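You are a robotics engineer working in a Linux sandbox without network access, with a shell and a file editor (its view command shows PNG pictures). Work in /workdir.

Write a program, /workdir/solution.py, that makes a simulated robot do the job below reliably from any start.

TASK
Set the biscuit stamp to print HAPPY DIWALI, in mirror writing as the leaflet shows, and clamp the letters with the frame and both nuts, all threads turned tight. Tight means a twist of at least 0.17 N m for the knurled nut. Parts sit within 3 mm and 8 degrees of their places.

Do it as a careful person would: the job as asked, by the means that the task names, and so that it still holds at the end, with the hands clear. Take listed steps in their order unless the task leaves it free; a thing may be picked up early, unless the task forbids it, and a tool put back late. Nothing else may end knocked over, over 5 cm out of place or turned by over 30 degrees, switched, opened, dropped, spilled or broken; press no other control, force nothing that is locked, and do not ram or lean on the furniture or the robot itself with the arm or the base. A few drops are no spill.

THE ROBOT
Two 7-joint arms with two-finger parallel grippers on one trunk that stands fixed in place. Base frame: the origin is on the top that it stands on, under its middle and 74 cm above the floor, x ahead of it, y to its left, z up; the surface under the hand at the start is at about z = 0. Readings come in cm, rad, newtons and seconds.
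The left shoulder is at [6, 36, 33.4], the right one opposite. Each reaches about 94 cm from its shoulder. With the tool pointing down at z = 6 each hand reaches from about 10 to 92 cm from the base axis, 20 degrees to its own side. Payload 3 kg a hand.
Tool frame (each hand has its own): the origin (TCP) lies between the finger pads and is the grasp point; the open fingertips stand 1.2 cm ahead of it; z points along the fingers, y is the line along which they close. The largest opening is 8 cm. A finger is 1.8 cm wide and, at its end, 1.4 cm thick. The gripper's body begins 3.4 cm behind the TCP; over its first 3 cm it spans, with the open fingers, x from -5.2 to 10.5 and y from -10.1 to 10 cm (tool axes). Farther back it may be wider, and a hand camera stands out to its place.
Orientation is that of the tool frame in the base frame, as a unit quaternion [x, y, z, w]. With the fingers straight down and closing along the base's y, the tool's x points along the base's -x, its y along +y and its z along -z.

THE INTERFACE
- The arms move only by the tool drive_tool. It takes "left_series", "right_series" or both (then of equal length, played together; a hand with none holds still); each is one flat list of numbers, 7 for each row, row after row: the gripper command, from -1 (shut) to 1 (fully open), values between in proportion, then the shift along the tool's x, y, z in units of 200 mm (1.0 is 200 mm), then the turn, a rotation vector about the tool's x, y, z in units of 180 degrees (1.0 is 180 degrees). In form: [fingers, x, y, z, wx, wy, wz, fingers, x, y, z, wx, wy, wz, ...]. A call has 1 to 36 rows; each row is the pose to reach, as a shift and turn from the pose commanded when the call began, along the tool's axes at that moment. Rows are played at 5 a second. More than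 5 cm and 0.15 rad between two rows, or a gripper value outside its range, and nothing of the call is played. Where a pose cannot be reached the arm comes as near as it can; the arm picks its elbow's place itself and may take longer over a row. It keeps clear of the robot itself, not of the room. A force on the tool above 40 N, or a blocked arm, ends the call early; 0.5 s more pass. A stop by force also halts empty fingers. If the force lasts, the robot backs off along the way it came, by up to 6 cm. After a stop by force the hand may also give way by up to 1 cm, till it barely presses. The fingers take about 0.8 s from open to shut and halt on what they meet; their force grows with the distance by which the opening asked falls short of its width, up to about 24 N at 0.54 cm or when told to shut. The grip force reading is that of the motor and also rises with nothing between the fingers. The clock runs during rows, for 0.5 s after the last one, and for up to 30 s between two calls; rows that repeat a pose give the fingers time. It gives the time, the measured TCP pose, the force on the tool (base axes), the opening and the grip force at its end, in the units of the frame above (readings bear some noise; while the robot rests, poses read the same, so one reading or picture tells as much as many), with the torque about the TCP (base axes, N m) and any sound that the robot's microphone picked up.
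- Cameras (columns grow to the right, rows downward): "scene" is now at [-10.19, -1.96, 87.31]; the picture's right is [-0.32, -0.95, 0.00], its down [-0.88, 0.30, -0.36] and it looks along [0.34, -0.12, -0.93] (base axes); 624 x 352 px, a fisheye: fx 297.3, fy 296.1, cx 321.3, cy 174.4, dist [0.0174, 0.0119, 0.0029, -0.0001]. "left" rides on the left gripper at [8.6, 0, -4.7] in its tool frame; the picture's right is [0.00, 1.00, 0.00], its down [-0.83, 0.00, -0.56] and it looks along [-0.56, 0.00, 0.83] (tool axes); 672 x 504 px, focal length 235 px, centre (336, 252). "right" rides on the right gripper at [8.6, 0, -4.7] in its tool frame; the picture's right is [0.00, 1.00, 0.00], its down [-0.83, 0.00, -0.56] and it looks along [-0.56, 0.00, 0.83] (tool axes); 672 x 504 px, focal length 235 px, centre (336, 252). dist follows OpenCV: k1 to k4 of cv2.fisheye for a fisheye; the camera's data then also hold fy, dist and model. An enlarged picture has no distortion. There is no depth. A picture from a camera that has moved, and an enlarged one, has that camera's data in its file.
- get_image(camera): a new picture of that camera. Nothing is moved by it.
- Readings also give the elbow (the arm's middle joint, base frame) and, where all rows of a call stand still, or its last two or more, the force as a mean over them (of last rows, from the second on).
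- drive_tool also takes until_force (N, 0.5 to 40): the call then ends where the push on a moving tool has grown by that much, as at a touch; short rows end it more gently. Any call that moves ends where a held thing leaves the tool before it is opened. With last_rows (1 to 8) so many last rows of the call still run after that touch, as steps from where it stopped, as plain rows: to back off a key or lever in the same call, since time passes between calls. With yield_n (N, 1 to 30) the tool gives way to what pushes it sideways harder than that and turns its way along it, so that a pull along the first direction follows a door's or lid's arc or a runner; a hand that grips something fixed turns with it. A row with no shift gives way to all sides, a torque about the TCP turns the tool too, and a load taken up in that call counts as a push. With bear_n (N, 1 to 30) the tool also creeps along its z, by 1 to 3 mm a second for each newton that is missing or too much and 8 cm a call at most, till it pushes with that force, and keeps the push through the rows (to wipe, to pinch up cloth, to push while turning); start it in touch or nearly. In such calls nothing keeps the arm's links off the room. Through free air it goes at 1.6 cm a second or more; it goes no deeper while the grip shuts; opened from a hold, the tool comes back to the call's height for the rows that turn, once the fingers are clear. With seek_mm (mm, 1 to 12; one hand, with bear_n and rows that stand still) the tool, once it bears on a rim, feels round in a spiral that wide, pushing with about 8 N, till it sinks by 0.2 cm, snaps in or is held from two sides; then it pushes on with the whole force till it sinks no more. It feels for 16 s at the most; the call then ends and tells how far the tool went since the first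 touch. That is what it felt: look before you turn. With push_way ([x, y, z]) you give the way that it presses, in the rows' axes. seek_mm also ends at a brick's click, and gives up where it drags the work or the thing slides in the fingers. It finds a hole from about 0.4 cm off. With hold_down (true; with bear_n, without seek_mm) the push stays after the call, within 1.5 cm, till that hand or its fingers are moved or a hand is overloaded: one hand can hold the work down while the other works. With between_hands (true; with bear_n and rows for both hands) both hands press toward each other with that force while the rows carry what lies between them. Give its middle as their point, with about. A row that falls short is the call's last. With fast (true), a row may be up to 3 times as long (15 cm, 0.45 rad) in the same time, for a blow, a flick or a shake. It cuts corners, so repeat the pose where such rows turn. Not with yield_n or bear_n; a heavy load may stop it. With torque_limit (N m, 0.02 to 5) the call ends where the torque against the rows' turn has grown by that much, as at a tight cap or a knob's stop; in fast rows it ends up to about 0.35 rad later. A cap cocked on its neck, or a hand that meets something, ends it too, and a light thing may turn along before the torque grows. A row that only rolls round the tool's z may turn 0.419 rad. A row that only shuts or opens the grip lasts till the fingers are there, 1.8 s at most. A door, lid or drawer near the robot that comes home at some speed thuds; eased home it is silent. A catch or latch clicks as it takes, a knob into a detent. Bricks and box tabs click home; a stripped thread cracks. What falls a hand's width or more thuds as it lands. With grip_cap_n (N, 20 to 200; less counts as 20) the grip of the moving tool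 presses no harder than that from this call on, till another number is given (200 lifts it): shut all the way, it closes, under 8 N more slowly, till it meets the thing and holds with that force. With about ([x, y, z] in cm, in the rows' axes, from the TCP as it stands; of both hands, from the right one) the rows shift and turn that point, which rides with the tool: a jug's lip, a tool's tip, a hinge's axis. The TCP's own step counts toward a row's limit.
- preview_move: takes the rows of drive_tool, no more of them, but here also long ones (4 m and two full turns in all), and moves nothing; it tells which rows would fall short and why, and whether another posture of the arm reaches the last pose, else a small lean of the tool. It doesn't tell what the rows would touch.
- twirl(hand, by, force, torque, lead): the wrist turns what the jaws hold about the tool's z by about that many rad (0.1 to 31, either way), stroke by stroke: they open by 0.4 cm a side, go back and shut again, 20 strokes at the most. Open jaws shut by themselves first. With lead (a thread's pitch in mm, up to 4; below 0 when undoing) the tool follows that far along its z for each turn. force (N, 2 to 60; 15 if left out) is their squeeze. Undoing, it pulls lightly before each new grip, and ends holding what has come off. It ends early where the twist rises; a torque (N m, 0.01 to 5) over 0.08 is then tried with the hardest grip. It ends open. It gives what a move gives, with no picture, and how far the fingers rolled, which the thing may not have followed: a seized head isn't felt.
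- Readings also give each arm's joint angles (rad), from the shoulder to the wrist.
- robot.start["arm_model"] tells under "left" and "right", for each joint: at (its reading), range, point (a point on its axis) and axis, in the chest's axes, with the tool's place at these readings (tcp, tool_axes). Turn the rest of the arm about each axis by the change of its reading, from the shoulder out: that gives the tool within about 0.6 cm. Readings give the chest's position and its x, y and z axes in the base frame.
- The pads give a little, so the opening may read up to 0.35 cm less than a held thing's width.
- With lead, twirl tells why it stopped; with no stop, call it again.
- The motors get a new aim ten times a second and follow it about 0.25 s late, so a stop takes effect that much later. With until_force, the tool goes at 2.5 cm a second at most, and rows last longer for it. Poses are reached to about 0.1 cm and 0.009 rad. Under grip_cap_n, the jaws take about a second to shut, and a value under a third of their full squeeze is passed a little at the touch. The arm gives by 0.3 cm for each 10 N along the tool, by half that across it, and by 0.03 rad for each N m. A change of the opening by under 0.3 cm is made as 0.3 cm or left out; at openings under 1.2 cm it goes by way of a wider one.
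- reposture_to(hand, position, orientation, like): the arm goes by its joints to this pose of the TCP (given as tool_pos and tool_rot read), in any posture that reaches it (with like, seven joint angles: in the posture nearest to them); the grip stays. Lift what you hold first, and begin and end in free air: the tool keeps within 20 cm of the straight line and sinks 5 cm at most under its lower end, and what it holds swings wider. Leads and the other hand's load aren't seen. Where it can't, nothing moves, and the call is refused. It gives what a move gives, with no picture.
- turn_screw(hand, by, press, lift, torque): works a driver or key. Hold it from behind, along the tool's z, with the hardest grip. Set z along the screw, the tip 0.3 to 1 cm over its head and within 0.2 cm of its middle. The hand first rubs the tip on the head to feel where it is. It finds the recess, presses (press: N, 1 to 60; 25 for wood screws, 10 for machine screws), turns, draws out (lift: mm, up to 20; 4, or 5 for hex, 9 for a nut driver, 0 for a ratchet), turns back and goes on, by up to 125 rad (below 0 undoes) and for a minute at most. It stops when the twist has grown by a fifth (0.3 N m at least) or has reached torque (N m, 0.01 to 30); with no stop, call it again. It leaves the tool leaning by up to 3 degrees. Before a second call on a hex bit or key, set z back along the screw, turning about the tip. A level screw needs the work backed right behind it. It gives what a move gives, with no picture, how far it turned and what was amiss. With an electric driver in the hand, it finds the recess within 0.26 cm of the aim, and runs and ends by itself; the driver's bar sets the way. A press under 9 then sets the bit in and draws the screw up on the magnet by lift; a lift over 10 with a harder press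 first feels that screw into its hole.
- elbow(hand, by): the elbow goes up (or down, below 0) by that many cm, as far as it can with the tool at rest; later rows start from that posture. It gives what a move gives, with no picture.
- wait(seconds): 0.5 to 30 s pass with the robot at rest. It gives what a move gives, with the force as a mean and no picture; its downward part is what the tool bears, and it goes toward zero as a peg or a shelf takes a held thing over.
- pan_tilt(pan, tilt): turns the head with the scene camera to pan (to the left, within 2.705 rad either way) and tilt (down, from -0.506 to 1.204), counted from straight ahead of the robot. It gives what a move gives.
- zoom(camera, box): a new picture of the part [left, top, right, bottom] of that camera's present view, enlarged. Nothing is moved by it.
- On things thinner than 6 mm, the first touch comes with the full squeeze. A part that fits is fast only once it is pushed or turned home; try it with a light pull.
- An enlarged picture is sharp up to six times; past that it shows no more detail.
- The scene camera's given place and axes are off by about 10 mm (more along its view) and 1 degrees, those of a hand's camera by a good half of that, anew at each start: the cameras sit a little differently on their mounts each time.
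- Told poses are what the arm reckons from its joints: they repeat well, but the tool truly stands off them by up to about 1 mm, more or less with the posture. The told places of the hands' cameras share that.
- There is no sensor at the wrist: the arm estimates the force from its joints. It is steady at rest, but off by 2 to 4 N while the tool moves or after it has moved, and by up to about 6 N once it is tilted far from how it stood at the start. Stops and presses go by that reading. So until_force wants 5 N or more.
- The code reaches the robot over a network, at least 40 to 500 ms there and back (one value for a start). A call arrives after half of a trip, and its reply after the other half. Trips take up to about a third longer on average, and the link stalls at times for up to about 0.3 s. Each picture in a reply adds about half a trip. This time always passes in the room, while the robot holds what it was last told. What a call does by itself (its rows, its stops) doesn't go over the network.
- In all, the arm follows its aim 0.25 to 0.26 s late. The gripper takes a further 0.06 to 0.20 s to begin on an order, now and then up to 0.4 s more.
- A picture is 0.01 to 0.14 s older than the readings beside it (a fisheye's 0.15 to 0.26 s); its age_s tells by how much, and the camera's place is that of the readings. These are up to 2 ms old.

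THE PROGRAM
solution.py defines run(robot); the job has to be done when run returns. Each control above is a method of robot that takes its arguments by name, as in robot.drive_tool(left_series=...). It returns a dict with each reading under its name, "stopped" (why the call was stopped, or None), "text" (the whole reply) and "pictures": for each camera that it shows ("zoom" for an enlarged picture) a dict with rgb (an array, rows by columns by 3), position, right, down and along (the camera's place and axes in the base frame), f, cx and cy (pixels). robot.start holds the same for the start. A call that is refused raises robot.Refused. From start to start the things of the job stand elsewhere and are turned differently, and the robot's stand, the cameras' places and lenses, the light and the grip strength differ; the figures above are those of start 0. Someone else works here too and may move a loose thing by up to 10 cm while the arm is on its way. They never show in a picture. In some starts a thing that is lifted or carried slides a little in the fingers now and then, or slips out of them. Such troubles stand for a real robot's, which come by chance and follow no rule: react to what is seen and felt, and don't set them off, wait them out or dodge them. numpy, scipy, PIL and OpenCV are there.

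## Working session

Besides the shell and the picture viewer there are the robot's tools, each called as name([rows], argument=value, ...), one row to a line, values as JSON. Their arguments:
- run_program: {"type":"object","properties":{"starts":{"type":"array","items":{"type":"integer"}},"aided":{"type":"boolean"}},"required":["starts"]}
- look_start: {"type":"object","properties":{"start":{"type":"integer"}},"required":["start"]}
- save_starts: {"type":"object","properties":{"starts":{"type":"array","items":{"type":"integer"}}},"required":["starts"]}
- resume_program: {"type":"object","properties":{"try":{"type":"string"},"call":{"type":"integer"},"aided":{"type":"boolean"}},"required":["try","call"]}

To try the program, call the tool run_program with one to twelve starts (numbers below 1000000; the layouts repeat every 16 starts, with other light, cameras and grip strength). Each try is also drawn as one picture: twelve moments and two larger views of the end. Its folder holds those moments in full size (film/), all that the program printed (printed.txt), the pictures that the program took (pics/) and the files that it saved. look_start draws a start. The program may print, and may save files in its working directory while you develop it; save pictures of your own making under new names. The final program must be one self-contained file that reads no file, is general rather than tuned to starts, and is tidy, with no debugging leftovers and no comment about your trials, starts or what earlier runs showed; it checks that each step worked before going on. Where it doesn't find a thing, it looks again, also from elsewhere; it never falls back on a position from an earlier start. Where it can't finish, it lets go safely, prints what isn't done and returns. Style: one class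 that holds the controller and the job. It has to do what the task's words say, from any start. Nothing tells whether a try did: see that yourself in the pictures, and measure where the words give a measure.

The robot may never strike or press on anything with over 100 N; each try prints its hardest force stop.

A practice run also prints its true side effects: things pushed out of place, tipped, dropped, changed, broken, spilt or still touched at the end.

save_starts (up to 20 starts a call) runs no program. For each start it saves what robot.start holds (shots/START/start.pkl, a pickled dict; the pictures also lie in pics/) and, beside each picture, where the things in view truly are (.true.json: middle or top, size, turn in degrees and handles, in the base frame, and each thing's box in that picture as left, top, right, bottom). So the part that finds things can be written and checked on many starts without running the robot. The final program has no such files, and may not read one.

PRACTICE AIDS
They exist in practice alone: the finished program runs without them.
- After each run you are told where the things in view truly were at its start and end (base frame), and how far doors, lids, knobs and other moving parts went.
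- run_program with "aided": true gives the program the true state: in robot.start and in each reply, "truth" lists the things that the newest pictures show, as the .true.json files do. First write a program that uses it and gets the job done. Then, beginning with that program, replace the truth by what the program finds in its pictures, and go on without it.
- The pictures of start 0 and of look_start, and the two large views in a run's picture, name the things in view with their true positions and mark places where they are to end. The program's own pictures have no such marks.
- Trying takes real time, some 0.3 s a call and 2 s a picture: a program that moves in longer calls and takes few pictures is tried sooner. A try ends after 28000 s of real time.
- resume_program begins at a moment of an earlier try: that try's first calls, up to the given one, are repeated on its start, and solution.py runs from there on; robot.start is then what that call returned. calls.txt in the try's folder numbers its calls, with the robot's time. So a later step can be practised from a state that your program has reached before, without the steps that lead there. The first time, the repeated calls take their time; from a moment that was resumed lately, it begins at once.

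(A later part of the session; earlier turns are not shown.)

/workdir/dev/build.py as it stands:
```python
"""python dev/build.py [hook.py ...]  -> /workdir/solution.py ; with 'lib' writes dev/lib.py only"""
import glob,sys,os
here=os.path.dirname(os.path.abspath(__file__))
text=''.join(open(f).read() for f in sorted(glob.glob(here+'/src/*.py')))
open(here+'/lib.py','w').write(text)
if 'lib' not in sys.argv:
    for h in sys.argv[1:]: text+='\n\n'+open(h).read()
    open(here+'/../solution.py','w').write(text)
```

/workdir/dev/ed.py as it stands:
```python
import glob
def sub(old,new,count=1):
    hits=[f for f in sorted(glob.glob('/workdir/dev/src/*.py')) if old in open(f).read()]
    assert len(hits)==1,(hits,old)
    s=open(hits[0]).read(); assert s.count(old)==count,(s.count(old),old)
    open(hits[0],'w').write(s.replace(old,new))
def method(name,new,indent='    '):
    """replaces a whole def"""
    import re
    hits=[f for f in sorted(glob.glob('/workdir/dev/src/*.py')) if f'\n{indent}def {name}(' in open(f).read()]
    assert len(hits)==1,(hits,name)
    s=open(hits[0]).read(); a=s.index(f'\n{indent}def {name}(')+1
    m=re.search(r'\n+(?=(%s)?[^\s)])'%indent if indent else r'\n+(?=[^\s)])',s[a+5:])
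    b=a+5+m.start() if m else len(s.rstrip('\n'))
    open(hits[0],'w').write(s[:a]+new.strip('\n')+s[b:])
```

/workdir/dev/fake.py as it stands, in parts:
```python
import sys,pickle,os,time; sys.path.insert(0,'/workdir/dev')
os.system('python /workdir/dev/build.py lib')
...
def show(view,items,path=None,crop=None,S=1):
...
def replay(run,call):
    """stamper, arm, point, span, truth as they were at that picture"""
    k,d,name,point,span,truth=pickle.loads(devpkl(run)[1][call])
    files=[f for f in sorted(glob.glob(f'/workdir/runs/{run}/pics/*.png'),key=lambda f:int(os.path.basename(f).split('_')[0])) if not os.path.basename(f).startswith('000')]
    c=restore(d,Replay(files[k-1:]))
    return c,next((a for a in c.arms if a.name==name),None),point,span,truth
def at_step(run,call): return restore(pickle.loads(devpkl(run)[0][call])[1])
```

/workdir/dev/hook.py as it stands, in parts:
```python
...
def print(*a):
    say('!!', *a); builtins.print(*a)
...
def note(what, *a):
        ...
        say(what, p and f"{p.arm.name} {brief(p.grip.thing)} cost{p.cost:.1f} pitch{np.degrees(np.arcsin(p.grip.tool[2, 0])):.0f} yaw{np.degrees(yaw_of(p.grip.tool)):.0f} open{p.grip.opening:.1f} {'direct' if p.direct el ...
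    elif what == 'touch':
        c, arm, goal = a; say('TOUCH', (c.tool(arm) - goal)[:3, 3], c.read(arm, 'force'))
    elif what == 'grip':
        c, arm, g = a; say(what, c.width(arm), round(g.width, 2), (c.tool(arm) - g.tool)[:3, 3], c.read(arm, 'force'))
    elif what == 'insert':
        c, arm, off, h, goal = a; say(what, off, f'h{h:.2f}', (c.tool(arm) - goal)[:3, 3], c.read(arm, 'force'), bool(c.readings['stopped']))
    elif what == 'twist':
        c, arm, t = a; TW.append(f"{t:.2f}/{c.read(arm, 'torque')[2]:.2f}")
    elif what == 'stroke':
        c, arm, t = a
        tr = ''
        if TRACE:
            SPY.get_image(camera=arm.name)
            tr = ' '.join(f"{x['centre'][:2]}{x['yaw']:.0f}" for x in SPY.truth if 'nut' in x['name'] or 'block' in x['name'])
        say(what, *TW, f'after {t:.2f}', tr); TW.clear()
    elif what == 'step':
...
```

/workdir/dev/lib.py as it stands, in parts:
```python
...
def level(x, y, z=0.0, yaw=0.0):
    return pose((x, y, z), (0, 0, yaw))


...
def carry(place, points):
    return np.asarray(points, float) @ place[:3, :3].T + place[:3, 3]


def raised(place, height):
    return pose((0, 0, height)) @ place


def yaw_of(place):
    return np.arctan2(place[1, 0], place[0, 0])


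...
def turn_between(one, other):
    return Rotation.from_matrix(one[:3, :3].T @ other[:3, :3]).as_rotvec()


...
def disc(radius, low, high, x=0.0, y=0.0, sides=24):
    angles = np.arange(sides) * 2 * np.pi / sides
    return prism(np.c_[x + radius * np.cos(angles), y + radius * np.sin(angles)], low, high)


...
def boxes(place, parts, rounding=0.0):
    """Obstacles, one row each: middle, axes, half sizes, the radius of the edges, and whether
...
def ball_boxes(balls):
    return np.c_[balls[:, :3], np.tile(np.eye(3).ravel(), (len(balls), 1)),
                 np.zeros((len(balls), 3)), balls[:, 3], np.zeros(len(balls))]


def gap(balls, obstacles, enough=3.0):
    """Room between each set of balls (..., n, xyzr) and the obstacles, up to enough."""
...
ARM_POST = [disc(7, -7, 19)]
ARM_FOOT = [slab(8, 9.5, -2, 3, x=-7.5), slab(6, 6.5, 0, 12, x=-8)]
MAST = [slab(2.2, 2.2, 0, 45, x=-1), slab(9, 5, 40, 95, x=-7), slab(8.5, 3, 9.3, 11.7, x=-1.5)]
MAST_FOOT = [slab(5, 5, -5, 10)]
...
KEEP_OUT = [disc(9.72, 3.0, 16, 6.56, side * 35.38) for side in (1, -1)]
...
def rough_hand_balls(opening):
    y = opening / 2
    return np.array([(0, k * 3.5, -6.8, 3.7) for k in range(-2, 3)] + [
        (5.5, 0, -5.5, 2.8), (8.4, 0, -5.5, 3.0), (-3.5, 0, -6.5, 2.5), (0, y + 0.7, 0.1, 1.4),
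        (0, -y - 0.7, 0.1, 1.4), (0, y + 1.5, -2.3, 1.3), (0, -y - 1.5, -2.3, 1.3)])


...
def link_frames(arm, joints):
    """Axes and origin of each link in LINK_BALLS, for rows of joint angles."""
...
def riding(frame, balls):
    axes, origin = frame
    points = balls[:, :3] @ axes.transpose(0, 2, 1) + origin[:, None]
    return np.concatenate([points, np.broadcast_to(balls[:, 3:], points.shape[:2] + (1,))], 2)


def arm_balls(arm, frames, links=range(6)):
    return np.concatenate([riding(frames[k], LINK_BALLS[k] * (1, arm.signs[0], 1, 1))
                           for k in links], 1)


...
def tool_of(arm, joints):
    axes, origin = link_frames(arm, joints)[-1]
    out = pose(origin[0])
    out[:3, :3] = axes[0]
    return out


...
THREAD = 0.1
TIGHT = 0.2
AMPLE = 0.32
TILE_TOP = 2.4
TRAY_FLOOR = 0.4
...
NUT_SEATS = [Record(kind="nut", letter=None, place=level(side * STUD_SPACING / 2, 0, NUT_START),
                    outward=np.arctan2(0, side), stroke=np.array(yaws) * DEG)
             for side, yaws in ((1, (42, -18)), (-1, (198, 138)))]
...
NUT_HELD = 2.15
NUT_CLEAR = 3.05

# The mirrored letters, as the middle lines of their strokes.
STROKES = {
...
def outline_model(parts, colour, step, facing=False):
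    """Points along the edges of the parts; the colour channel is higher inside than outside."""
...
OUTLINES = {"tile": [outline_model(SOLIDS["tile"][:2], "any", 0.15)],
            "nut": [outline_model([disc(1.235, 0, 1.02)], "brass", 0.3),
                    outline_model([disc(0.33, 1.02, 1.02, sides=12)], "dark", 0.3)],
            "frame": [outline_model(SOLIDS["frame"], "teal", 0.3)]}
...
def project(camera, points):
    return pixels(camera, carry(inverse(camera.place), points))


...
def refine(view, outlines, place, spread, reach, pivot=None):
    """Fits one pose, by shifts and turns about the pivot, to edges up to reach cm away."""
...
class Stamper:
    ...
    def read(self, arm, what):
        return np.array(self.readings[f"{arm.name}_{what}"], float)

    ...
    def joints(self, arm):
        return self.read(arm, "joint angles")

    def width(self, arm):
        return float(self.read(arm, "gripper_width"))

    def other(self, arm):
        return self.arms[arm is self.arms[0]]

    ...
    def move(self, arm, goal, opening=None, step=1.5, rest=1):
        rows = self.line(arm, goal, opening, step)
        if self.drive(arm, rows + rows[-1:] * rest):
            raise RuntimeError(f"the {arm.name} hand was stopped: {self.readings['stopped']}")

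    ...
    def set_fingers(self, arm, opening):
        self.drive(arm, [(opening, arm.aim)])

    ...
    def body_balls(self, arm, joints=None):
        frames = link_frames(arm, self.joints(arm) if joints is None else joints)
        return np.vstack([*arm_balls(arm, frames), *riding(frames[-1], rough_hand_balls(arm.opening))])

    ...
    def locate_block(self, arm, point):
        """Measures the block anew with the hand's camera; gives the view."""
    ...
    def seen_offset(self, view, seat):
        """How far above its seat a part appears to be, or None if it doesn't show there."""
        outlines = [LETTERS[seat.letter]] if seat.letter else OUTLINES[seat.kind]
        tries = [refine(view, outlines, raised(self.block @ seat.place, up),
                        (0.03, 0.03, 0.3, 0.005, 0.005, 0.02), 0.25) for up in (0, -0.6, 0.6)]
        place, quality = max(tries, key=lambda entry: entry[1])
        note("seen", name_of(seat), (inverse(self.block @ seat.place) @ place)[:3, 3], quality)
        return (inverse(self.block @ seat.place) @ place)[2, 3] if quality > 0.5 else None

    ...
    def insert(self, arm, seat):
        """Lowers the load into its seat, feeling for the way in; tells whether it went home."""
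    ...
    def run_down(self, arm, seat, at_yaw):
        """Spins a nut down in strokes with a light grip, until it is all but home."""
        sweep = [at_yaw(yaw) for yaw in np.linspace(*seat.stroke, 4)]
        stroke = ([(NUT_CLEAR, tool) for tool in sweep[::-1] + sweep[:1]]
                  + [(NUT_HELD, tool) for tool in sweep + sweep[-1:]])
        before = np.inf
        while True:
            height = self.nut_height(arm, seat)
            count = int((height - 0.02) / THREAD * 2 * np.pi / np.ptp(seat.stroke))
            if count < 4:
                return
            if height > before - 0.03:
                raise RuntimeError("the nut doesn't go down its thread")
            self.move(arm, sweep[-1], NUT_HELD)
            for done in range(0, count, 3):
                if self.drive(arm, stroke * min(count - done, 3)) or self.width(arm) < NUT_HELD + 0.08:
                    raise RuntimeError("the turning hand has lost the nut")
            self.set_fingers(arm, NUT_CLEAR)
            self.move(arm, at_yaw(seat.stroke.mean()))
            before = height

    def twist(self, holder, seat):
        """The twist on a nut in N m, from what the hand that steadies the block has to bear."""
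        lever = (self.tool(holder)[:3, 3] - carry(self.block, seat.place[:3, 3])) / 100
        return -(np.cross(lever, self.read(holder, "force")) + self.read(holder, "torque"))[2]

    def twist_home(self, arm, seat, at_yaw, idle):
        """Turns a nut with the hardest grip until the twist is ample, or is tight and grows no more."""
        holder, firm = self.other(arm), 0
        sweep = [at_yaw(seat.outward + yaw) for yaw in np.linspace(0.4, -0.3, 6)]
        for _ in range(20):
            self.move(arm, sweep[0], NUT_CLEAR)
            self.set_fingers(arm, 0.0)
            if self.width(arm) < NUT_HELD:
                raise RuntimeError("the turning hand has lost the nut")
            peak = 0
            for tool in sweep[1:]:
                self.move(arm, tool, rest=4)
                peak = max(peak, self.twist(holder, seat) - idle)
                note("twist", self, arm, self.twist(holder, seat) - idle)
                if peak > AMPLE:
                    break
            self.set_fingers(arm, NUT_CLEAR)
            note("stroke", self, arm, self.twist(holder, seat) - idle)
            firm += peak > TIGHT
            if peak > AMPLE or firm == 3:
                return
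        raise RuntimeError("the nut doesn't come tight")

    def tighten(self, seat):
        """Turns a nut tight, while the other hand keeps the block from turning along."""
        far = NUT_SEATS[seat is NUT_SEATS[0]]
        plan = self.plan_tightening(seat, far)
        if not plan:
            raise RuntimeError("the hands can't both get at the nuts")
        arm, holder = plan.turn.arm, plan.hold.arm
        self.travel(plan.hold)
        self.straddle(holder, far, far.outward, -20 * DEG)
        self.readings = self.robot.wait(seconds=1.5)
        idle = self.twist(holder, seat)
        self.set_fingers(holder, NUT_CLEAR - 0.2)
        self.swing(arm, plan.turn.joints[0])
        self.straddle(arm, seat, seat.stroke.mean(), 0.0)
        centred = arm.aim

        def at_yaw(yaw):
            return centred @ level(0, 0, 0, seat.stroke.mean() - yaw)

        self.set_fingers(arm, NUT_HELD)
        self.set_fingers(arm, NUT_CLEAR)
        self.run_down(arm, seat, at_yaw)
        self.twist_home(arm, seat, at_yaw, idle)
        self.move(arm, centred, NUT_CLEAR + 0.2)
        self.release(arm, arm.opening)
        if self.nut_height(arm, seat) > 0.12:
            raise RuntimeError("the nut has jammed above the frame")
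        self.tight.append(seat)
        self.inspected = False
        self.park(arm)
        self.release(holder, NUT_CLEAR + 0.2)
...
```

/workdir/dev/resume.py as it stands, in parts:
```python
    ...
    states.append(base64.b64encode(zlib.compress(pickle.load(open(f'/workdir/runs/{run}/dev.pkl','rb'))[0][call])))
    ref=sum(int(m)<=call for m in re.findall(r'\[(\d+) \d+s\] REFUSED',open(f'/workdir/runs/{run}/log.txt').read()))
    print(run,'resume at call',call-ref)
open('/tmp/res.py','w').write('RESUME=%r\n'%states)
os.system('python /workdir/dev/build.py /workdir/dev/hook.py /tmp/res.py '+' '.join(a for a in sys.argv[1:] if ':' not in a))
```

```bash
cd /workdir; python - <<'E'
import sys; sys.path.insert(0,'/workdir/dev')
from ed import *
method('twist_home','''    def twist_home(self, arm, seat, at_yaw):
        """Turns a nut with the hardest grip until the twist is ample, or has been tight in three
        strokes. The fingers stay square to the block, so that the nut can't roll out of them."""
        holder, firm = self.other(arm), 0
        sweep = [at_yaw(seat.outward + yaw) for yaw in np.linspace(0.4, -0.3, 6)]
        for _ in range(16):
            self.move(arm, sweep[0], NUT_CLEAR)
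            self.set_fingers(holder, NUT_CLEAR + 0.2)
            self.readings = self.robot.wait(seconds=1)
            idle, peak = self.twist(holder, seat), 0
            self.set_fingers(holder, NUT_CLEAR - 0.2)
            self.set_fingers(arm, 0.0)
            if self.width(arm) < NUT_HELD:
                raise RuntimeError("the turning hand has lost the nut")
            for tool in sweep[1:]:
                if peak < AMPLE:
                    self.move(arm, tool, rest=3)
                    peak = max(peak, self.twist(holder, seat) - idle + TABLE_DRAG)
                    note("twist", self, arm, self.twist(holder, seat) - idle)
            self.set_fingers(arm, NUT_CLEAR)
            note("stroke", self, arm, self.twist(holder, seat) - idle)
            firm += peak > TIGHT
            if peak >= AMPLE or firm == 3:
                return
        raise RuntimeError("the nut doesn't come tight")
''')
sub('''        self.readings = self.robot.wait(seconds=1.5)
        idle = self.twist(holder, seat)
''','')
sub("self.twist_home(arm, seat, at_yaw, idle)","self.twist_home(arm, seat, at_yaw)")
sub("TIGHT = 0.2\nAMPLE = 0.32\n","")
sub('''# The mirrored letters''','''# Twists on a nut in N m, and the share of one that the block's friction on the table takes up.
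TIGHT = 0.19
AMPLE = 0.36
TABLE_DRAG = 0.08

# The mirrored letters''')
p='/workdir/dev/hook.py'
s=open(p).read()
s=s.replace('''{c.read(arm, 'torque')[2]:.2f}")''','''{turn_between(c.tool(arm), arm.aim)[2] / 0.03:.2f}")''')
open(p,'w').write(s)
E
cat dev/fake.py | head -80; grep -n "seen nut" runs/030_start*/log.txt | awk '{print $1, $NF}' | sed 's/runs.030_start//; s/.log.txt:[0-9]*:/ /' | awk '$3<0.6' | tr '\n' ';'
```

```text
import sys,pickle,os,time; sys.path.insert(0,'/workdir/dev')
os.system('python /workdir/dev/build.py lib')
from lib import *
np.set_printoptions(precision=2,suppress=True,linewidth=170)
def load(n): return pickle.load(open(n+'.pkl','rb'))
class Fake:
    class Refused(Exception): pass
    def __init__(s,n):
        s.n=n; s.start=pickle.load(open(f'/workdir/shots/{n}/start.pkl','rb')); s.k=0
    def get_image(s,camera): s.k=0; return {'pictures':{'scene':load(f'/workdir/data/{s.n}/s')['pic']}}
    def zoom(s,camera,box):
        k=s.k; s.k+=1; return {'pictures':{'zoom':load(f'/workdir/data/{s.n}/s{k//4}{k%4}')['pic']}}
def stamper(n):
    c=Stamper(Fake(n)); d=load(f'/workdir/data/{n}/s00'); c.readings=d['read']
    for a in c.arms:
        a.parked=True; j=solve_arm(a,level(42,a.shoulder[1],50)@fingers_down(np.pi)); a.rest=j[awkwardness(a,j).argmin()]
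    return c
def truths(n):
    import glob; T={}
    for f in sorted(glob.glob(f'/workdir/data/{n}/*.pkl')):
        for t in load(f[:-4])['truth']: T[t['name'],tuple(np.round(t['centre'],0)) if 'tile' in t['name'] or 'nut' in t['name'] else 0]=t
    return list(T.values())
def show(view,items,path=None,crop=None,S=1):
    im=np.clip(np.exp(view.any)-6,0,255).astype(np.uint8); im[view.hidden>0]=im[view.hidden>0]//2+np.uint8([0,0,70])
    im=cv2.resize(im,None,fx=S,fy=S,interpolation=cv2.INTER_CUBIC)
    for o,T in items:
        seen=inverse(view.place)@T; p,n,d,w=find_edges(view,o,seen,3); uv=pixels(view,carry(seen,p))
        ok=(w>.5)&(abs((uv*n).sum(1)-d)<1.5)
        for u,k in zip(uv,ok): cv2.circle(im,tuple(np.round(((u+.5)*S-.5)*8).astype(int).tolist()),6,(0,255,0) if k else (255,0,255),-1,cv2.LINE_AA,3)
    if path: cv2.imwrite(path,im[...,::-1])
    return im
def state(n):
    c=stamper(n); vars(c).update(pickle.load(open(f'/tmp/state{n}.pkl','rb'))); old(c); return c
def old(c):
    if hasattr(c,'cloth'): c.cloths=[np.c_[c.cloth,np.zeros(len(c.cloth))]]; del c.cloth
import glob,json
from PIL import Image
class Replay:
    class Refused(Exception): pass
    def __init__(s,files): s.files=list(files)
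    def pic(s):
        f=s.files.pop(0); d=json.load(open(f[:-4]+'.json')); d['rgb']=np.array(Image.open(f).convert('RGB')); s.last=f; return d
    def zoom(s,**k): return {'pictures':{'zoom':s.pic()}}
    def get_image(s,**k): return {'pictures':{'scene':s.pic()}}
def restore(d,robot=None):
    c=Stamper.__new__(Stamper); vars(c).update(last_plan=None,failed_plans=[]); vars(c).update(d); old(c); c.robot=robot
    seats=TILE_SEATS+[FRAME_SEAT]+NUT_SEATS
    c.seated=[seats[k] for k in c.seated]; c.tight=[seats[k] for k in c.tight]; return c
def devpkl(run): return pickle.load(open(glob.glob(f'/workdir/runs/{run}/dev.pkl')[0],'rb'))
def replay(run,call):
    """stamper, arm, point, span, truth as they were at that picture"""
    k,d,name,point,span,truth=pickle.loads(devpkl(run)[1][call])
    files=[f for f in sorted(glob.glob(f'/workdir/runs/{run}/pics/*.png'),key=lambda f:int(os.path.basename(f).split('_')[0])) if not os.path.basename(f).startswith('000')]
    c=restore(d,Replay(files[k-1:]))
    return c,next((a for a in c.arms if a.name==name),None),point,span,truth
def at_step(run,call): return restore(pickle.loads(devpkl(run)[0][call])[1])
0 [497 0.56;11 [459 0.59;13 [544 0.52;14 [449 0.59;14 [592 0.58;2 [500 0.58;6 [366 0.55;6 [418 0.46;6 [446 0.49;6 [468 0.53;6 [491 0.54;9 [408 0.59;9 [488 0.57;9 [505 0.59;
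```

```bash
cd /workdir; cat > /tmp/s1.py <<'E'
from fake import *
ims=[]
for run,call in (('030_start6',418),('030_start6',446),('030_start13',544),('030_start0',497),('030_start9',488),('030_start2',500)):
    c,arm,point,span,truth=replay(run,call)
    view=c.locate_block(arm,point)
    seat=min(NUT_SEATS,key=lambda s:np.linalg.norm(carry(c.block,s.place[:3,3])-point))
    tries=[refine(view,OUTLINES['nut'],raised(c.block@seat.place,up),(0.03,0.03,0.3,0.005,0.005,0.02),0.25) for up in (0,-0.6,0.6)]
    place,q=max(tries,key=lambda e:e[1])
    print(run,call,[round(t[1],2) for t in tries],place[2,3])
    im=show(view,[(o,place) for o in OUTLINES['nut']],S=2)
    u=(project(view,carry(place,(0,0,.6)))*2).astype(int)
    im=cv2.copyMakeBorder(im,200,200,200,200,0)
    ims.append(im[u[1]+40:u[1]+360,u[0]+40:u[0]+360])
cv2.imwrite('/tmp/s1.png',np.vstack([np.hstack(ims[:3]),np.hstack(ims[3:])])[...,::-1])
E
cd dev; python /tmp/s1.py 2>&1 | tail; PYTHONPATH=/workdir/dev python /tmp/s1.py
```

```text
Traceback (most recent call last):
  File "/tmp/s1.py", line 1, in <module>
    from fake import *
ModuleNotFoundError: No module named 'fake'Traceback (most recent call last):
  File "/tmp/s1.py", line 1, in <module>
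    from fake import *
  File "/workdir/dev/fake.py", line 3, in <module>
    from lib import *
  File "/workdir/dev/lib.py", line 11, in <module>
    import cv2
ModuleNotFoundError: No module named 'cv2'
```

View /tmp/s1.png

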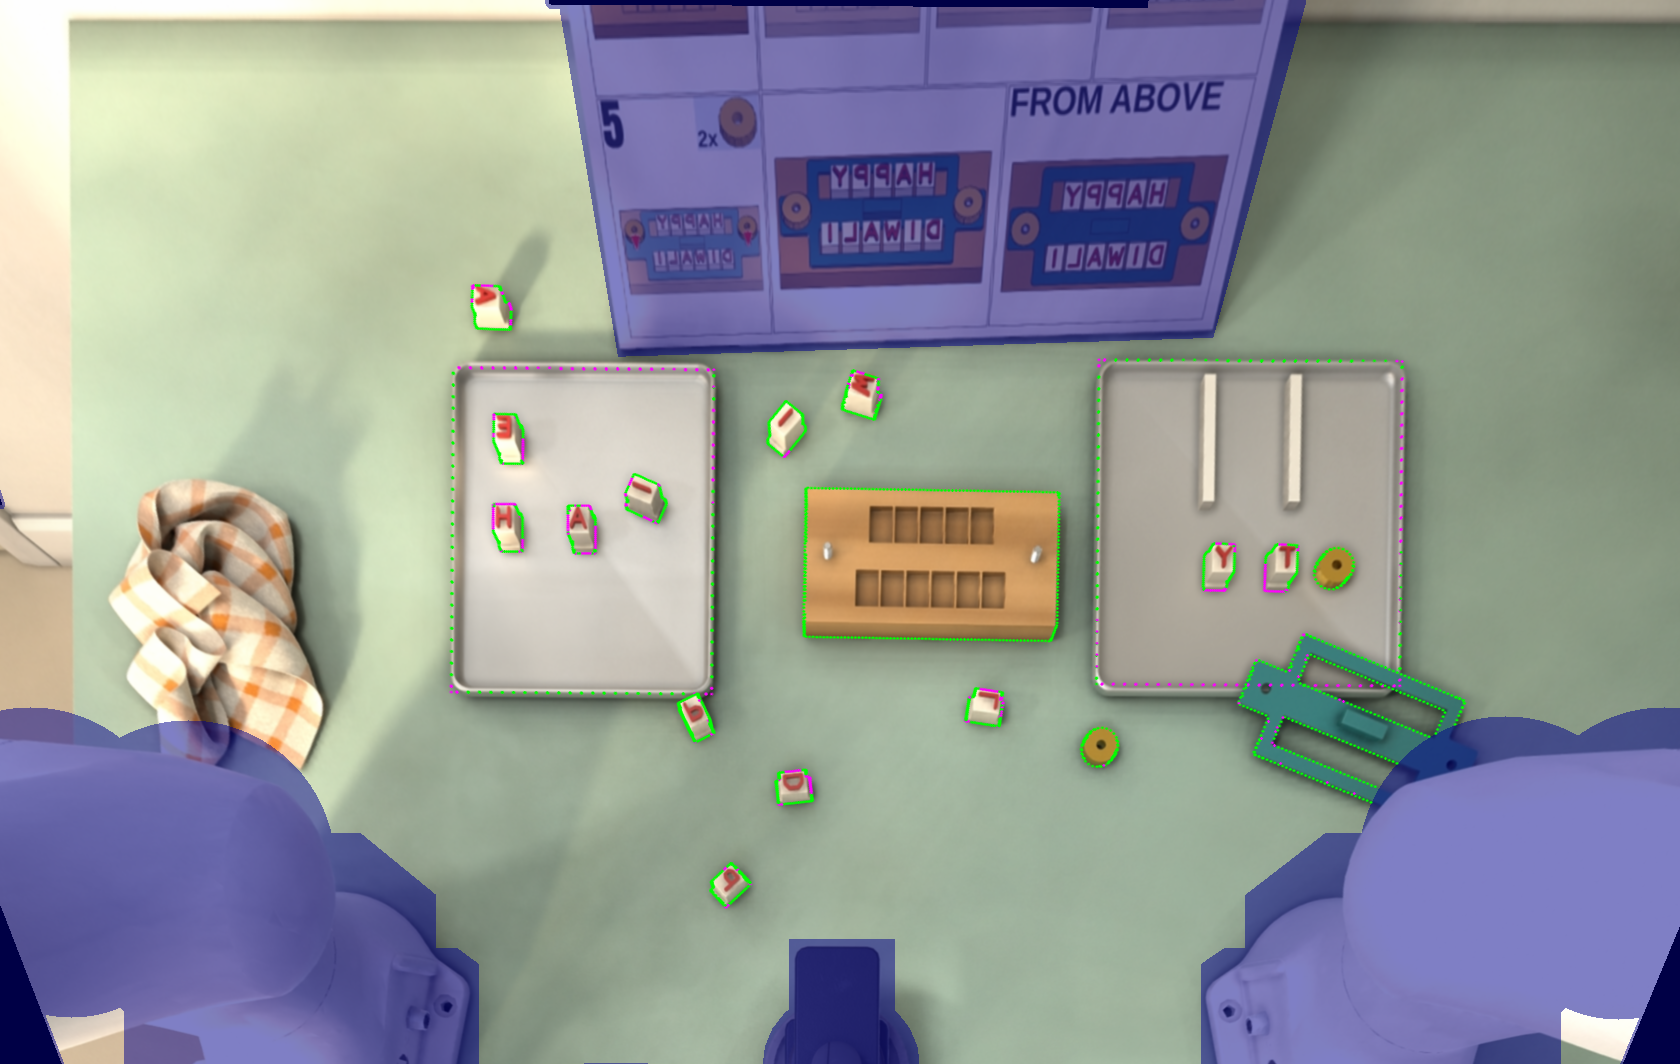

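```bash
cd /workdir; sed -i '1i import sys; sys.path.insert(0,"/workdir/dev")' /tmp/s1.py; rm /tmp/s1.png; python /tmp/s1.py
```

```text
030_start6 418 [0.43, 0.45, 0.46] 3.488835436797867
030_start6 446 [0.42, 0.41, 0.49] 3.4921350740998296
030_start13 544 [0.52, 0.47, 0.24] 3.4578930627764097
030_start0 497 [0.56, 0.53, 0.29] 3.4778273345821265
030_start9 488 [0.57, 0.32, 0.29] 3.451011506655162
030_start2 500 [0.42, 0.58, 0.34] 2.8739054626103773
```

View /tmp/s1.png

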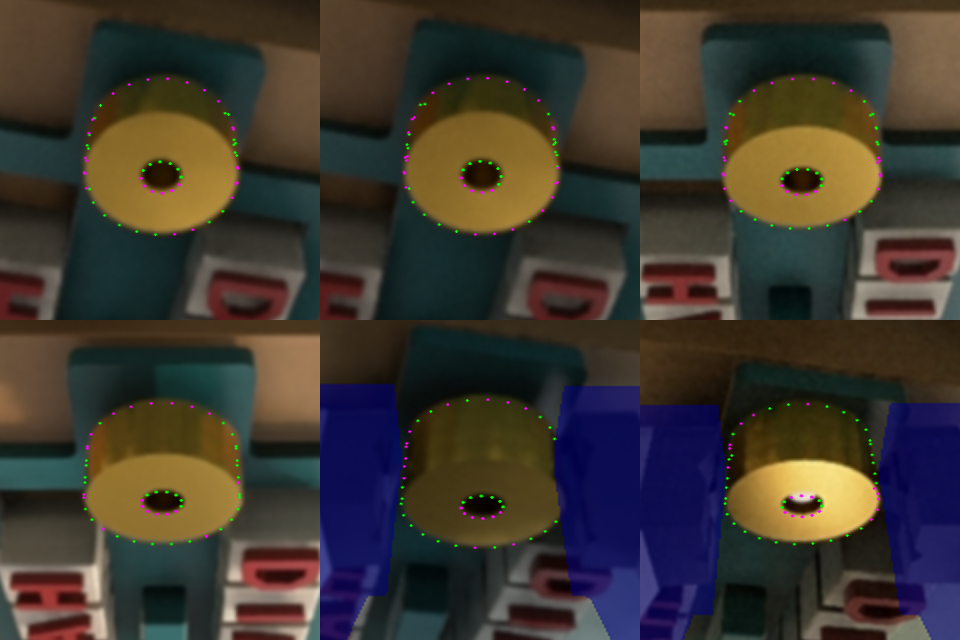

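```bash
cd /workdir; cat > /tmp/s2.py <<'E'
import sys; sys.path.insert(0,"/workdir/dev")
from fake import *
import re
pos,neg=[],[]
for n in (0,2,6,9,10,11,13,14):
    run=f'030_start{n}'; log=open(f'/workdir/runs/{run}/log.txt').read()
    for kind,out in (('nut',pos),('frame',neg)):
        calls=sorted({int(x) for x in re.findall(r'\[(\d+) \d+s\] seen '+kind,log)})
        for call in (calls[:12:2]+calls[-1:] if kind=='nut' else calls[:1]):
            c,arm,point,span,truth=replay(run,call)
            view=c.locate_block(arm,point)
            for k in ('red','teal','yellow','wood'): delattr(view,k)
            seats=sorted(NUT_SEATS,key=lambda s:np.linalg.norm(carry(c.block,s.place[:3,3])-point))
            z=[t['centre'][2] for t in truth if 'nut' in t['name'] and np.linalg.norm(np.subtract(t['centre'],carry(c.block,seats[0].place[:3,3]))[:2])<1]
            out.append((view,c.block@seats[0].place,z[0] if z else None))
            if kind=='frame': out.append((view,c.block@seats[1].place,None))
def ev(outl,items):
    r=[]
    for view,place,z in items:
        p,q=max((refine(view,outl,raised(place,up),(0.03,0.03,0.3,0.005,0.005,0.02),0.25) for up in (0,-0.6,0.6)),key=lambda e:e[1])
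        r.append((q,p[2,3]-place[2,3],z or 0))
    return np.array(r)
for R,H,h,col in ((1.235,1.02,.33,'brass'),(1.235,1.02,.30,'brass'),(1.21,1.02,.30,'brass'),(1.21,1.05,.30,'brass'),(1.21,1.0,.30,'brass'),(1.22,1.05,.29,'brass'),(1.22,1.02,.30,'any'),(1.22,1.02,.30,'yellow')):
    if col=='yellow': continue
    o=[outline_model([disc(R,0,H)],col,0.3),outline_model([disc(h,H,H,sides=12)],'dark',0.3)]
    a,b=ev(o,pos),ev(o,neg); d=a[abs(a[:,2]-3.3)<.1,1]; u=a[abs(a[:,2]-3.9)<.1,1]
    print(R,H,h,col,'pos',np.percentile(a[:,0],(0,10,50)),'neg',np.sort(b[:,0])[-3:],'down',np.percentile(d,(0,50,100)),'up',np.percentile(u,(0,50,100)))
E
python /tmp/s2.py
```

```text
1.235 1.02 0.33 brass pos [0.46 0.6  0.72] neg [0.18 0.19 0.22] down [-0.6  -0.58 -0.51] up [-0.    0.03  0.11]
1.235 1.02 0.3 brass pos [0.58 0.62 0.72] neg [0.21 0.21 0.21] down [-0.59 -0.54 -0.52] up [-0.01  0.02  0.09]
1.21 1.02 0.3 brass pos [0.52 0.58 0.68] neg [0.2  0.2  0.22] down [-0.58 -0.55 -0.5 ] up [-0.02  0.02  0.1 ]
1.21 1.05 0.3 brass pos [0.51 0.59 0.67] neg [0.15 0.19 0.22] down [-0.61 -0.58 -0.53] up [-0.03 -0.01  0.07]
1.21 1.0 0.3 brass pos [0.52 0.58 0.68] neg [0.2  0.22 0.25] down [-0.56 -0.53 -0.49] up [0.01 0.04 0.12]
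1.22 1.05 0.29 brass pos [0.54 0.59 0.66] neg [0.19 0.2  0.24] down [-0.61 -0.57 -0.53] up [-0.04 -0.01  0.06]
1.22 1.02 0.3 any pos [0.68 0.78 0.87] neg [0.29 0.32 0.39] down [-0.57 -0.55 -0.51] up [0.02 0.04 0.11]
```

```bash
cd /workdir; python - <<'E'
import sys; sys.path.insert(0,'/workdir/dev')
from ed import *
sub('''[outline_model([disc(1.235, 0, 1.02)], "brass", 0.3),
                    outline_model([disc(0.33, 1.02, 1.02, sides=12)], "dark", 0.3)]''','''[outline_model([disc(1.235, 0, 1.05)], "brass", 0.3),
                    outline_model([disc(0.3, 1.05, 1.05, sides=12)], "dark", 0.3)]''')
sub("[2, 3] if quality > 0.5 else None","[2, 3] if quality > 0.4 else None")
sub('''int((height - 0.02) / THREAD * 2 * np.pi / np.ptp(seat.stroke))
            if count < 4:''','''int(height / THREAD * 2 * np.pi / np.ptp(seat.stroke))
            if count < 5:''')
E
awk '/^\[(2[1-9][0-9]|4[6-9][0-9]|50[0-9]) /' runs/030_start13/log.txt | grep -v "seen\|tray\|block \[" | cut -c1-260
```

```text
[212 292s] ===== placing the W tile cpu11 pics56
[212 292s] plan left tile[ 19.98 -23.9    0.75]-68 tilt90 q0.83 cost9.4 pitch0 yaw15 open3.9 STAGE 
[217 302s] look left L[ 16.88 -29.76   1.22]-70 q0.78 err[0.08 0.04 0.02]0; tile[ 20.14 -23.85   0.74]-87 tilt90 q0.85 err[ 0.04  0.05 -0.06]-85 IS W
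[217 302s] plan left tile[ 20.14 -23.85   0.74]-87 tilt90 q0.85 cost8.8 pitch-10 yaw14 open3.9 STAGE at hand
[221 310s] grip 2.35 2.88 [-0.03  0.04 -0.04] [-0.3  1.6  0. ]
[225 319s] stop 0.49 [0.5 1.1 0.5] stopped in row 12 (left hand): the force on the tool changed
[226 321s] stop 0.49 [0.6 0.9 0.6] stopped in row 3 (left hand): the force on the tool changed 
[230 325s] look left tile[18.18  4.31  0.74]114 tilt90 q0.72 err[ 0.18  0.01 -0.06]2 IS W
[230 325s] plan left tile[18.18  4.31  0.74]114 tilt90 q0.72 cost8.1 pitch0 yaw-67 open3.6 STAGE at hand
[234 331s] grip 2.35 2.65 [0.03 0.02 0.  ] [-0.8  1.  -0.4]
[238 340s] stop 0.52 [0.8 1.7 1.1] stopped in row 13 (left hand): the force on the tool changed
[239 341s] stop 0.52 [0.4 1.7 1.7] stopped in row 2 (left hand): the force on the tool changed 
[243 345s] look left 
[253 350s] survey [0.35 0.83 0.71 0.96] [31.75  0.1 ] err[-0.05 -0.1 ]0.1 A[22.75 -7.49  1.22]-162 q0.97; L[ 16.7  -29.78   1.22]-69 q0.95; E[40.73 29.09  1.62]-89 q0.87; I[42.02  9.43  1.22]-99 q0.86; T[ 30.92 -26.04   1.62]-91 q0.82; frame[ 39.96 -23.98   1.
[253 350s] plan right tile[18.99 11.87  1.17]4 q0.71 cost0.8 pitch0 yaw4 open2.9 STAGE 
[256 360s] look right tile[19.36 11.88  0.76]-156 tilt90 q0.81 err[-0.04 -0.12 -0.04]24 IS W
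[256 360s] plan left tile[19.36 11.88  0.76]-156 tilt90 q0.81 cost4.1 pitch38 yaw0 open3.4 STAGE 
[258 364s] REFUSED reposture_to it found no way there; nothing moved
[260 365s] REFUSED reposture_to it found no way there; nothing moved
[262 367s] REFUSED reposture_to it found no way there; nothing moved
[264 369s] REFUSED reposture_to it found no way there; nothing moved
[266 370s] REFUSED reposture_to it found no way there; nothing moved
[267 372s] TEXT left joints allow a turn about the tool's z of: [3.316, -2.269] stops so far: 1 stopped in row 6 (left hand): the arm was blocked (arm near the robot's body); the commanded pose is now the measured one
[267 372s] !! While placing the W tile: the left hand was stopped: stopped in row 6 (left hand): the arm was blocked (arm near the robot's body); the commanded pose is now the measured one.
[267 372s] ===== sorting things out cpu16 pics69
[279 378s] survey [0.35 0.83 0.71 0.96] [31.75  0.09] err[-0.05 -0.11]0.1 A[22.75 -7.49  1.22]-162 q0.97; L[ 16.7  -29.78   1.22]-69 q0.95; I[42.03  9.43  1.22]81 q0.87; E[40.72 29.09  1.62]-89 q0.87; T[ 30.92 -26.04   1.62]-91 q0.82; frame[ 39.96 -23.98   1.9
[282 386s] ===== placing the W tile cpu19 pics79
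[282 386s] plan right tile[18.97 11.88  1.17]178 q0.71 cost0.8 pitch-0 yaw178 open2.9 STAGE 
[286 393s] look right tile[19.39 11.91  0.75]120 tilt90 q0.69 err[-0.01 -0.09 -0.05]-60 IS W
[286 393s] plan left tile[19.39 11.91  0.75]120 tilt90 q0.69 cost5.6 pitch38 yaw0 open3.4 STAGE 
[290 401s] look left tile[19.49 12.1   0.76]112 tilt90 q0.75 err[ 0.09  0.1  -0.04]-68 IS W
[290 401s] plan left tile[19.49 12.1   0.76]112 tilt90 q0.75 cost4.5 pitch38 yaw0 open3.4 STAGE at hand
[294 407s] grip 1.83 2.4 [ 0.06 -0.    0.  ] [0.8 0.7 1.2]
[299 421s] stop 0.47 [0.8 0.5 1.6] stopped in row 12 (left hand): the force on the tool changed
[463 676s] stop 0.37 [0.5 0.9 1. ] stopped in row 8 (left hand): the force on the tool changed 
[463 676s] insert (0, 0) h0.08 [ 0.04 -0.06  0.08] [0.5 0.9 1. ] True
[468 682s] ===== placing the nut cpu27 pics111
[468 682s] plan right nut[ 24.77 -14.64   0.92]-1 q0.80 cost7.4 pitch-34 yaw169 open3.5 STAGE 
[470 690s] REFUSED reposture_to it found no way there; nothing moved
[472 692s] REFUSED reposture_to it found no way there; nothing moved
[474 695s] REFUSED reposture_to it found no way there; nothing moved
[476 697s] REFUSED reposture_to it found no way there; nothing moved
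[477 697s] REFUSED reposture_to it found no way there; nothing moved
[479 698s] REFUSED reposture_to it found no way there; nothing moved
[480 700s] driven [ 0.22  0.06 -0.23 -0.   -0.05  0.06  0.01]
[481 700s] REFUSED reposture_to it found no way there; nothing moved
[482 700s] REFUSED reposture_to it found no way there; nothing moved
[483 702s] driven [ 0.47  0.09 -0.48 -0.   -0.05  0.11  0.01]
[484 702s] REFUSED reposture_to it found no way there; nothing moved
[485 702s] REFUSED reposture_to it found no way there; nothing moved
[486 702s] REFUSED reposture_to it found no way there; nothing moved
[487 703s] driven [ 0.13  0.01 -0.13 -0.   -0.01  0.02  0.01]
[488 703s] REFUSED reposture_to it found no way there; nothing moved
[489 704s] TEXT right joints allow a turn about the tool's z of: [1.571, -0.175] stops so far: 2 stopped in row 1 (right hand): the arm was blocked (arm near the robot's body); the commanded pose is now the measured one
[489 704s] !! While placing the nut: the right hand was stopped: stopped in row 1 (right hand): the arm was blocked (arm near the robot's body); the commanded pose is now the measured one.
[489 704s] ===== sorting things out cpu31 pics111
[499 710s] survey [0.35 0.83 0.77 0.63] [31.76  0.23] err[-0.04 -0.07]-0.2 E[40.73 29.09  1.62]-89 q0.87; T[ 30.92 -26.04   1.62]-92 q0.81; nut[ 24.66 -14.67   0.92]-2 q0.88
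[505 721s] ===== placing the nut cpu34 pics122
[505 721s] plan left nut[ 24.66 -14.67   0.92]-2 q0.88 cost3.7 pitch20 yaw-2 open3.5 direct 
[508 726s] look left nut[ 24.8  -14.53   0.92]-1 q0.81 err[0.1  0.17 0.02]
[508 726s] plan None
```

```bash
cd /workdir; cat > /tmp/s3.py <<'E'
import sys; sys.path.insert(0,"/workdir/dev")
from fake import *
for run,call,k in (('030_start13',267,0),('030_start13',489,1)):
    c=at_step(run,call); arm=c.arms[k]
    lp=c.failed_plans[-1]
    for nm,q in (('now',c.joints(arm)),('goal',lp.joints[0]),('last',lp.joints[-1])):
        fr=link_frames(arm,q); T=tool_of(arm,q)
        print(nm,q,T[:3,3],'yaw',round(np.degrees(yaw_of(T))),'z',T[:3,2],'elbow',fr[2][1][0],'wrist',fr[3][1][0])
        obs={'mast':np.vstack([boxes(np.eye(4),MAST,1),boxes(np.eye(4),MAST_FOOT,4.5)]),'keep':boxes(np.eye(4),KEEP_OUT),
             'post':np.vstack([boxes(level(*a.shoulder[:2]),p,r) for a in c.arms for p,r in ((ARM_POST,7),(ARM_FOOT,2))]),'other':ball_boxes(c.body_balls(c.other(arm)))}
        parts=[arm_balls(arm,fr,[i]) for i in range(6)]+[riding(fr[-1],rough_hand_balls(3.4))]
        for n,o in obs.items(): print('   ',n,np.array([gap(p,o,30)[0] for p in parts]))
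        for i in (0,1,2): print('    link',i,np.array([gap(p,ball_boxes(parts[i][0]),30)[0] for p in parts]))
E
python /tmp/s3.py; ls runs/030_start13/pics | sed -n '68,72p;112,114p'
```

```text
now [ 0.82 -0.06  0.54  2.99 -1.5   0.65 -0.28] [17.68 11.28  8.2 ] yaw 5 z [ 0.64  0.01 -0.77] elbow [ 6.46 29.29 65.36] wrist [10.84 13.96 29.46]
    mast [20.77 16.88  9.7  12.9   3.95  4.91  3.87]
    keep [-2.6  18.89 30.    7.39 11.28  5.94  4.94]
    post [-5.6  15.89 30.    9.44 15.36 10.04  8.49]
    other [30.   30.   30.   30.   29.15 28.13 29.17]
    link 0 [-13.    -5.    11.38   0.6    8.32  10.3   10.42]
    link 1 [ -5.   -13.    -5.02   3.3   13.89  21.28  24.09]
    link 2 [ 11.38  -5.02 -12.6   -5.42  11.1   23.44  27.27]
goal [ 0.89 -0.04  0.49  3.   -1.53  0.63 -0.29] [16.27 11.88  7.37] yaw 0 z [ 0.62  0.   -0.79] elbow [ 6.8  28.81 65.24] wrist [10.17 14.37 28.87]
    mast [21.14 16.53  9.48 12.99  4.73  4.01  2.33]
    keep [-2.6  18.89 29.97  6.87 10.34  4.99  3.98]
    post [-5.6  15.9  30.    8.78 14.4   9.05  7.5 ]
    other [30.   30.   30.   30.   30.   29.02 29.93]
    link 0 [-13.    -5.    11.4    0.69   8.26   9.45   9.67]
    link 1 [ -5.   -13.    -5.02   2.98  13.57  20.99  23.9 ]
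    link 2 [ 11.4   -5.02 -12.6   -5.42  11.1   23.41  27.36]
last [ 0.62  0.3   0.63  2.89 -1.85  0.83 -0.09] [18.42 11.88  2.11] yaw 0 z [ 0.62  0.   -0.79] elbow [16.01 22.89 61.58] wrist [12.59 12.65 23.82]
    mast [19.91 12.58 11.46 13.42  5.18  2.25  4.48]
    keep [-2.6  18.54 27.05  4.33  9.02  5.27  4.78]
    post [-5.6  15.64 28.82  7.88 12.84  8.74  8.31]
    other [30. 30. 30. 30. 30. 30. 30.]
    link 0 [-13.    -5.    12.67   4.45  10.69  11.17  12.75]
    link 1 [ -5.   -13.    -5.02   5.96  16.31  24.17  27.41]
    link 2 [ 12.67  -5.02 -12.6   -5.42  11.1   23.59  25.96]
now [ 0.36 -0.1   0.68  2.96 -1.52  0.55 -3.4 ] [ 25.12 -13.26   9.39] yaw 155 z [ 0.6  -0.13 -0.79] elbow [  7.09 -30.03  65.49] wrist [ 18.16 -15.69  30.64]
    mast [19.17 16.09 13.81 16.18  7.85 11.71  8.53]
    keep [-2.6  18.86 30.    8.46 13.05  7.83  6.99]
    post [-5.6  15.87 30.   10.78 17.21 12.04 10.63]
    other [30.  30.  30.  30.  28.3 30.  30. ]
    link 0 [-13.    -5.    11.21   0.49   8.27  12.04  12.22]
    link 1 [ -5.   -13.    -5.02   3.95  14.57  21.88  24.87]
    link 2 [ 11.21  -5.02 -12.6   -5.42  11.1   23.25  29.03]
goal [-0.12 -0.17  1.21  3.   -1.52  0.41 -3.53] [ 22.26 -14.17   7.87] yaw 169 z [ 0.55 -0.1  -0.83] elbow [  4.48 -28.02  65.04] wrist [ 16.92 -16.56  29.59]
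    mast [19.31 14.28 11.26 14.69  7.68  9.85  8.43]
    keep [-2.6  18.79 30.    7.34 11.04  5.86  5.01]
    post [-5.6  15.82 30.    9.3  15.18 10.08  8.62]
    other [30.   30.   30.   30.   29.69 30.   30.  ]
    link 0 [-13.    -5.     8.74  -3.7    4.49  10.13  10.44]
    link 1 [ -5.   -13.    -5.02   3.07  13.66  20.74  23.99]
    link 2 [  8.74  -5.02 -12.6   -5.42  11.1   22.84  28.66]
last [ 0.14  0.32  0.79  2.88 -1.91  0.79 -3.33] [ 24.19 -14.53   2.47] yaw 169 z [ 0.55 -0.1  -0.83] elbow [ 20.33 -28.01  61.63] wrist [ 19.56 -15.33  24.47]
    mast [18.99 18.52 19.8  18.7   9.24  9.68 10.93]
    keep [-2.6  18.5  27.38  4.86  9.52  6.16  5.92]
    post [-5.6  15.61 29.11  8.48 13.58  9.71  9.47]
    other [30. 30. 30. 30. 30. 30. 30.]
    link 0 [-13.    -5.    12.04   3.84   9.51  11.76  13.42]
    link 1 [ -5.   -13.    -5.02   6.26  16.44  24.05  27.48]
    link 2 [ 12.04  -5.02 -12.6   -5.42  11.1   23.58  28.47]
089_zoom.png
099_zoom.json
099_zoom.png
100_zoom.json
100_zoom.png
227_zoom.png
236_zoom.json
236_zoom.png
```

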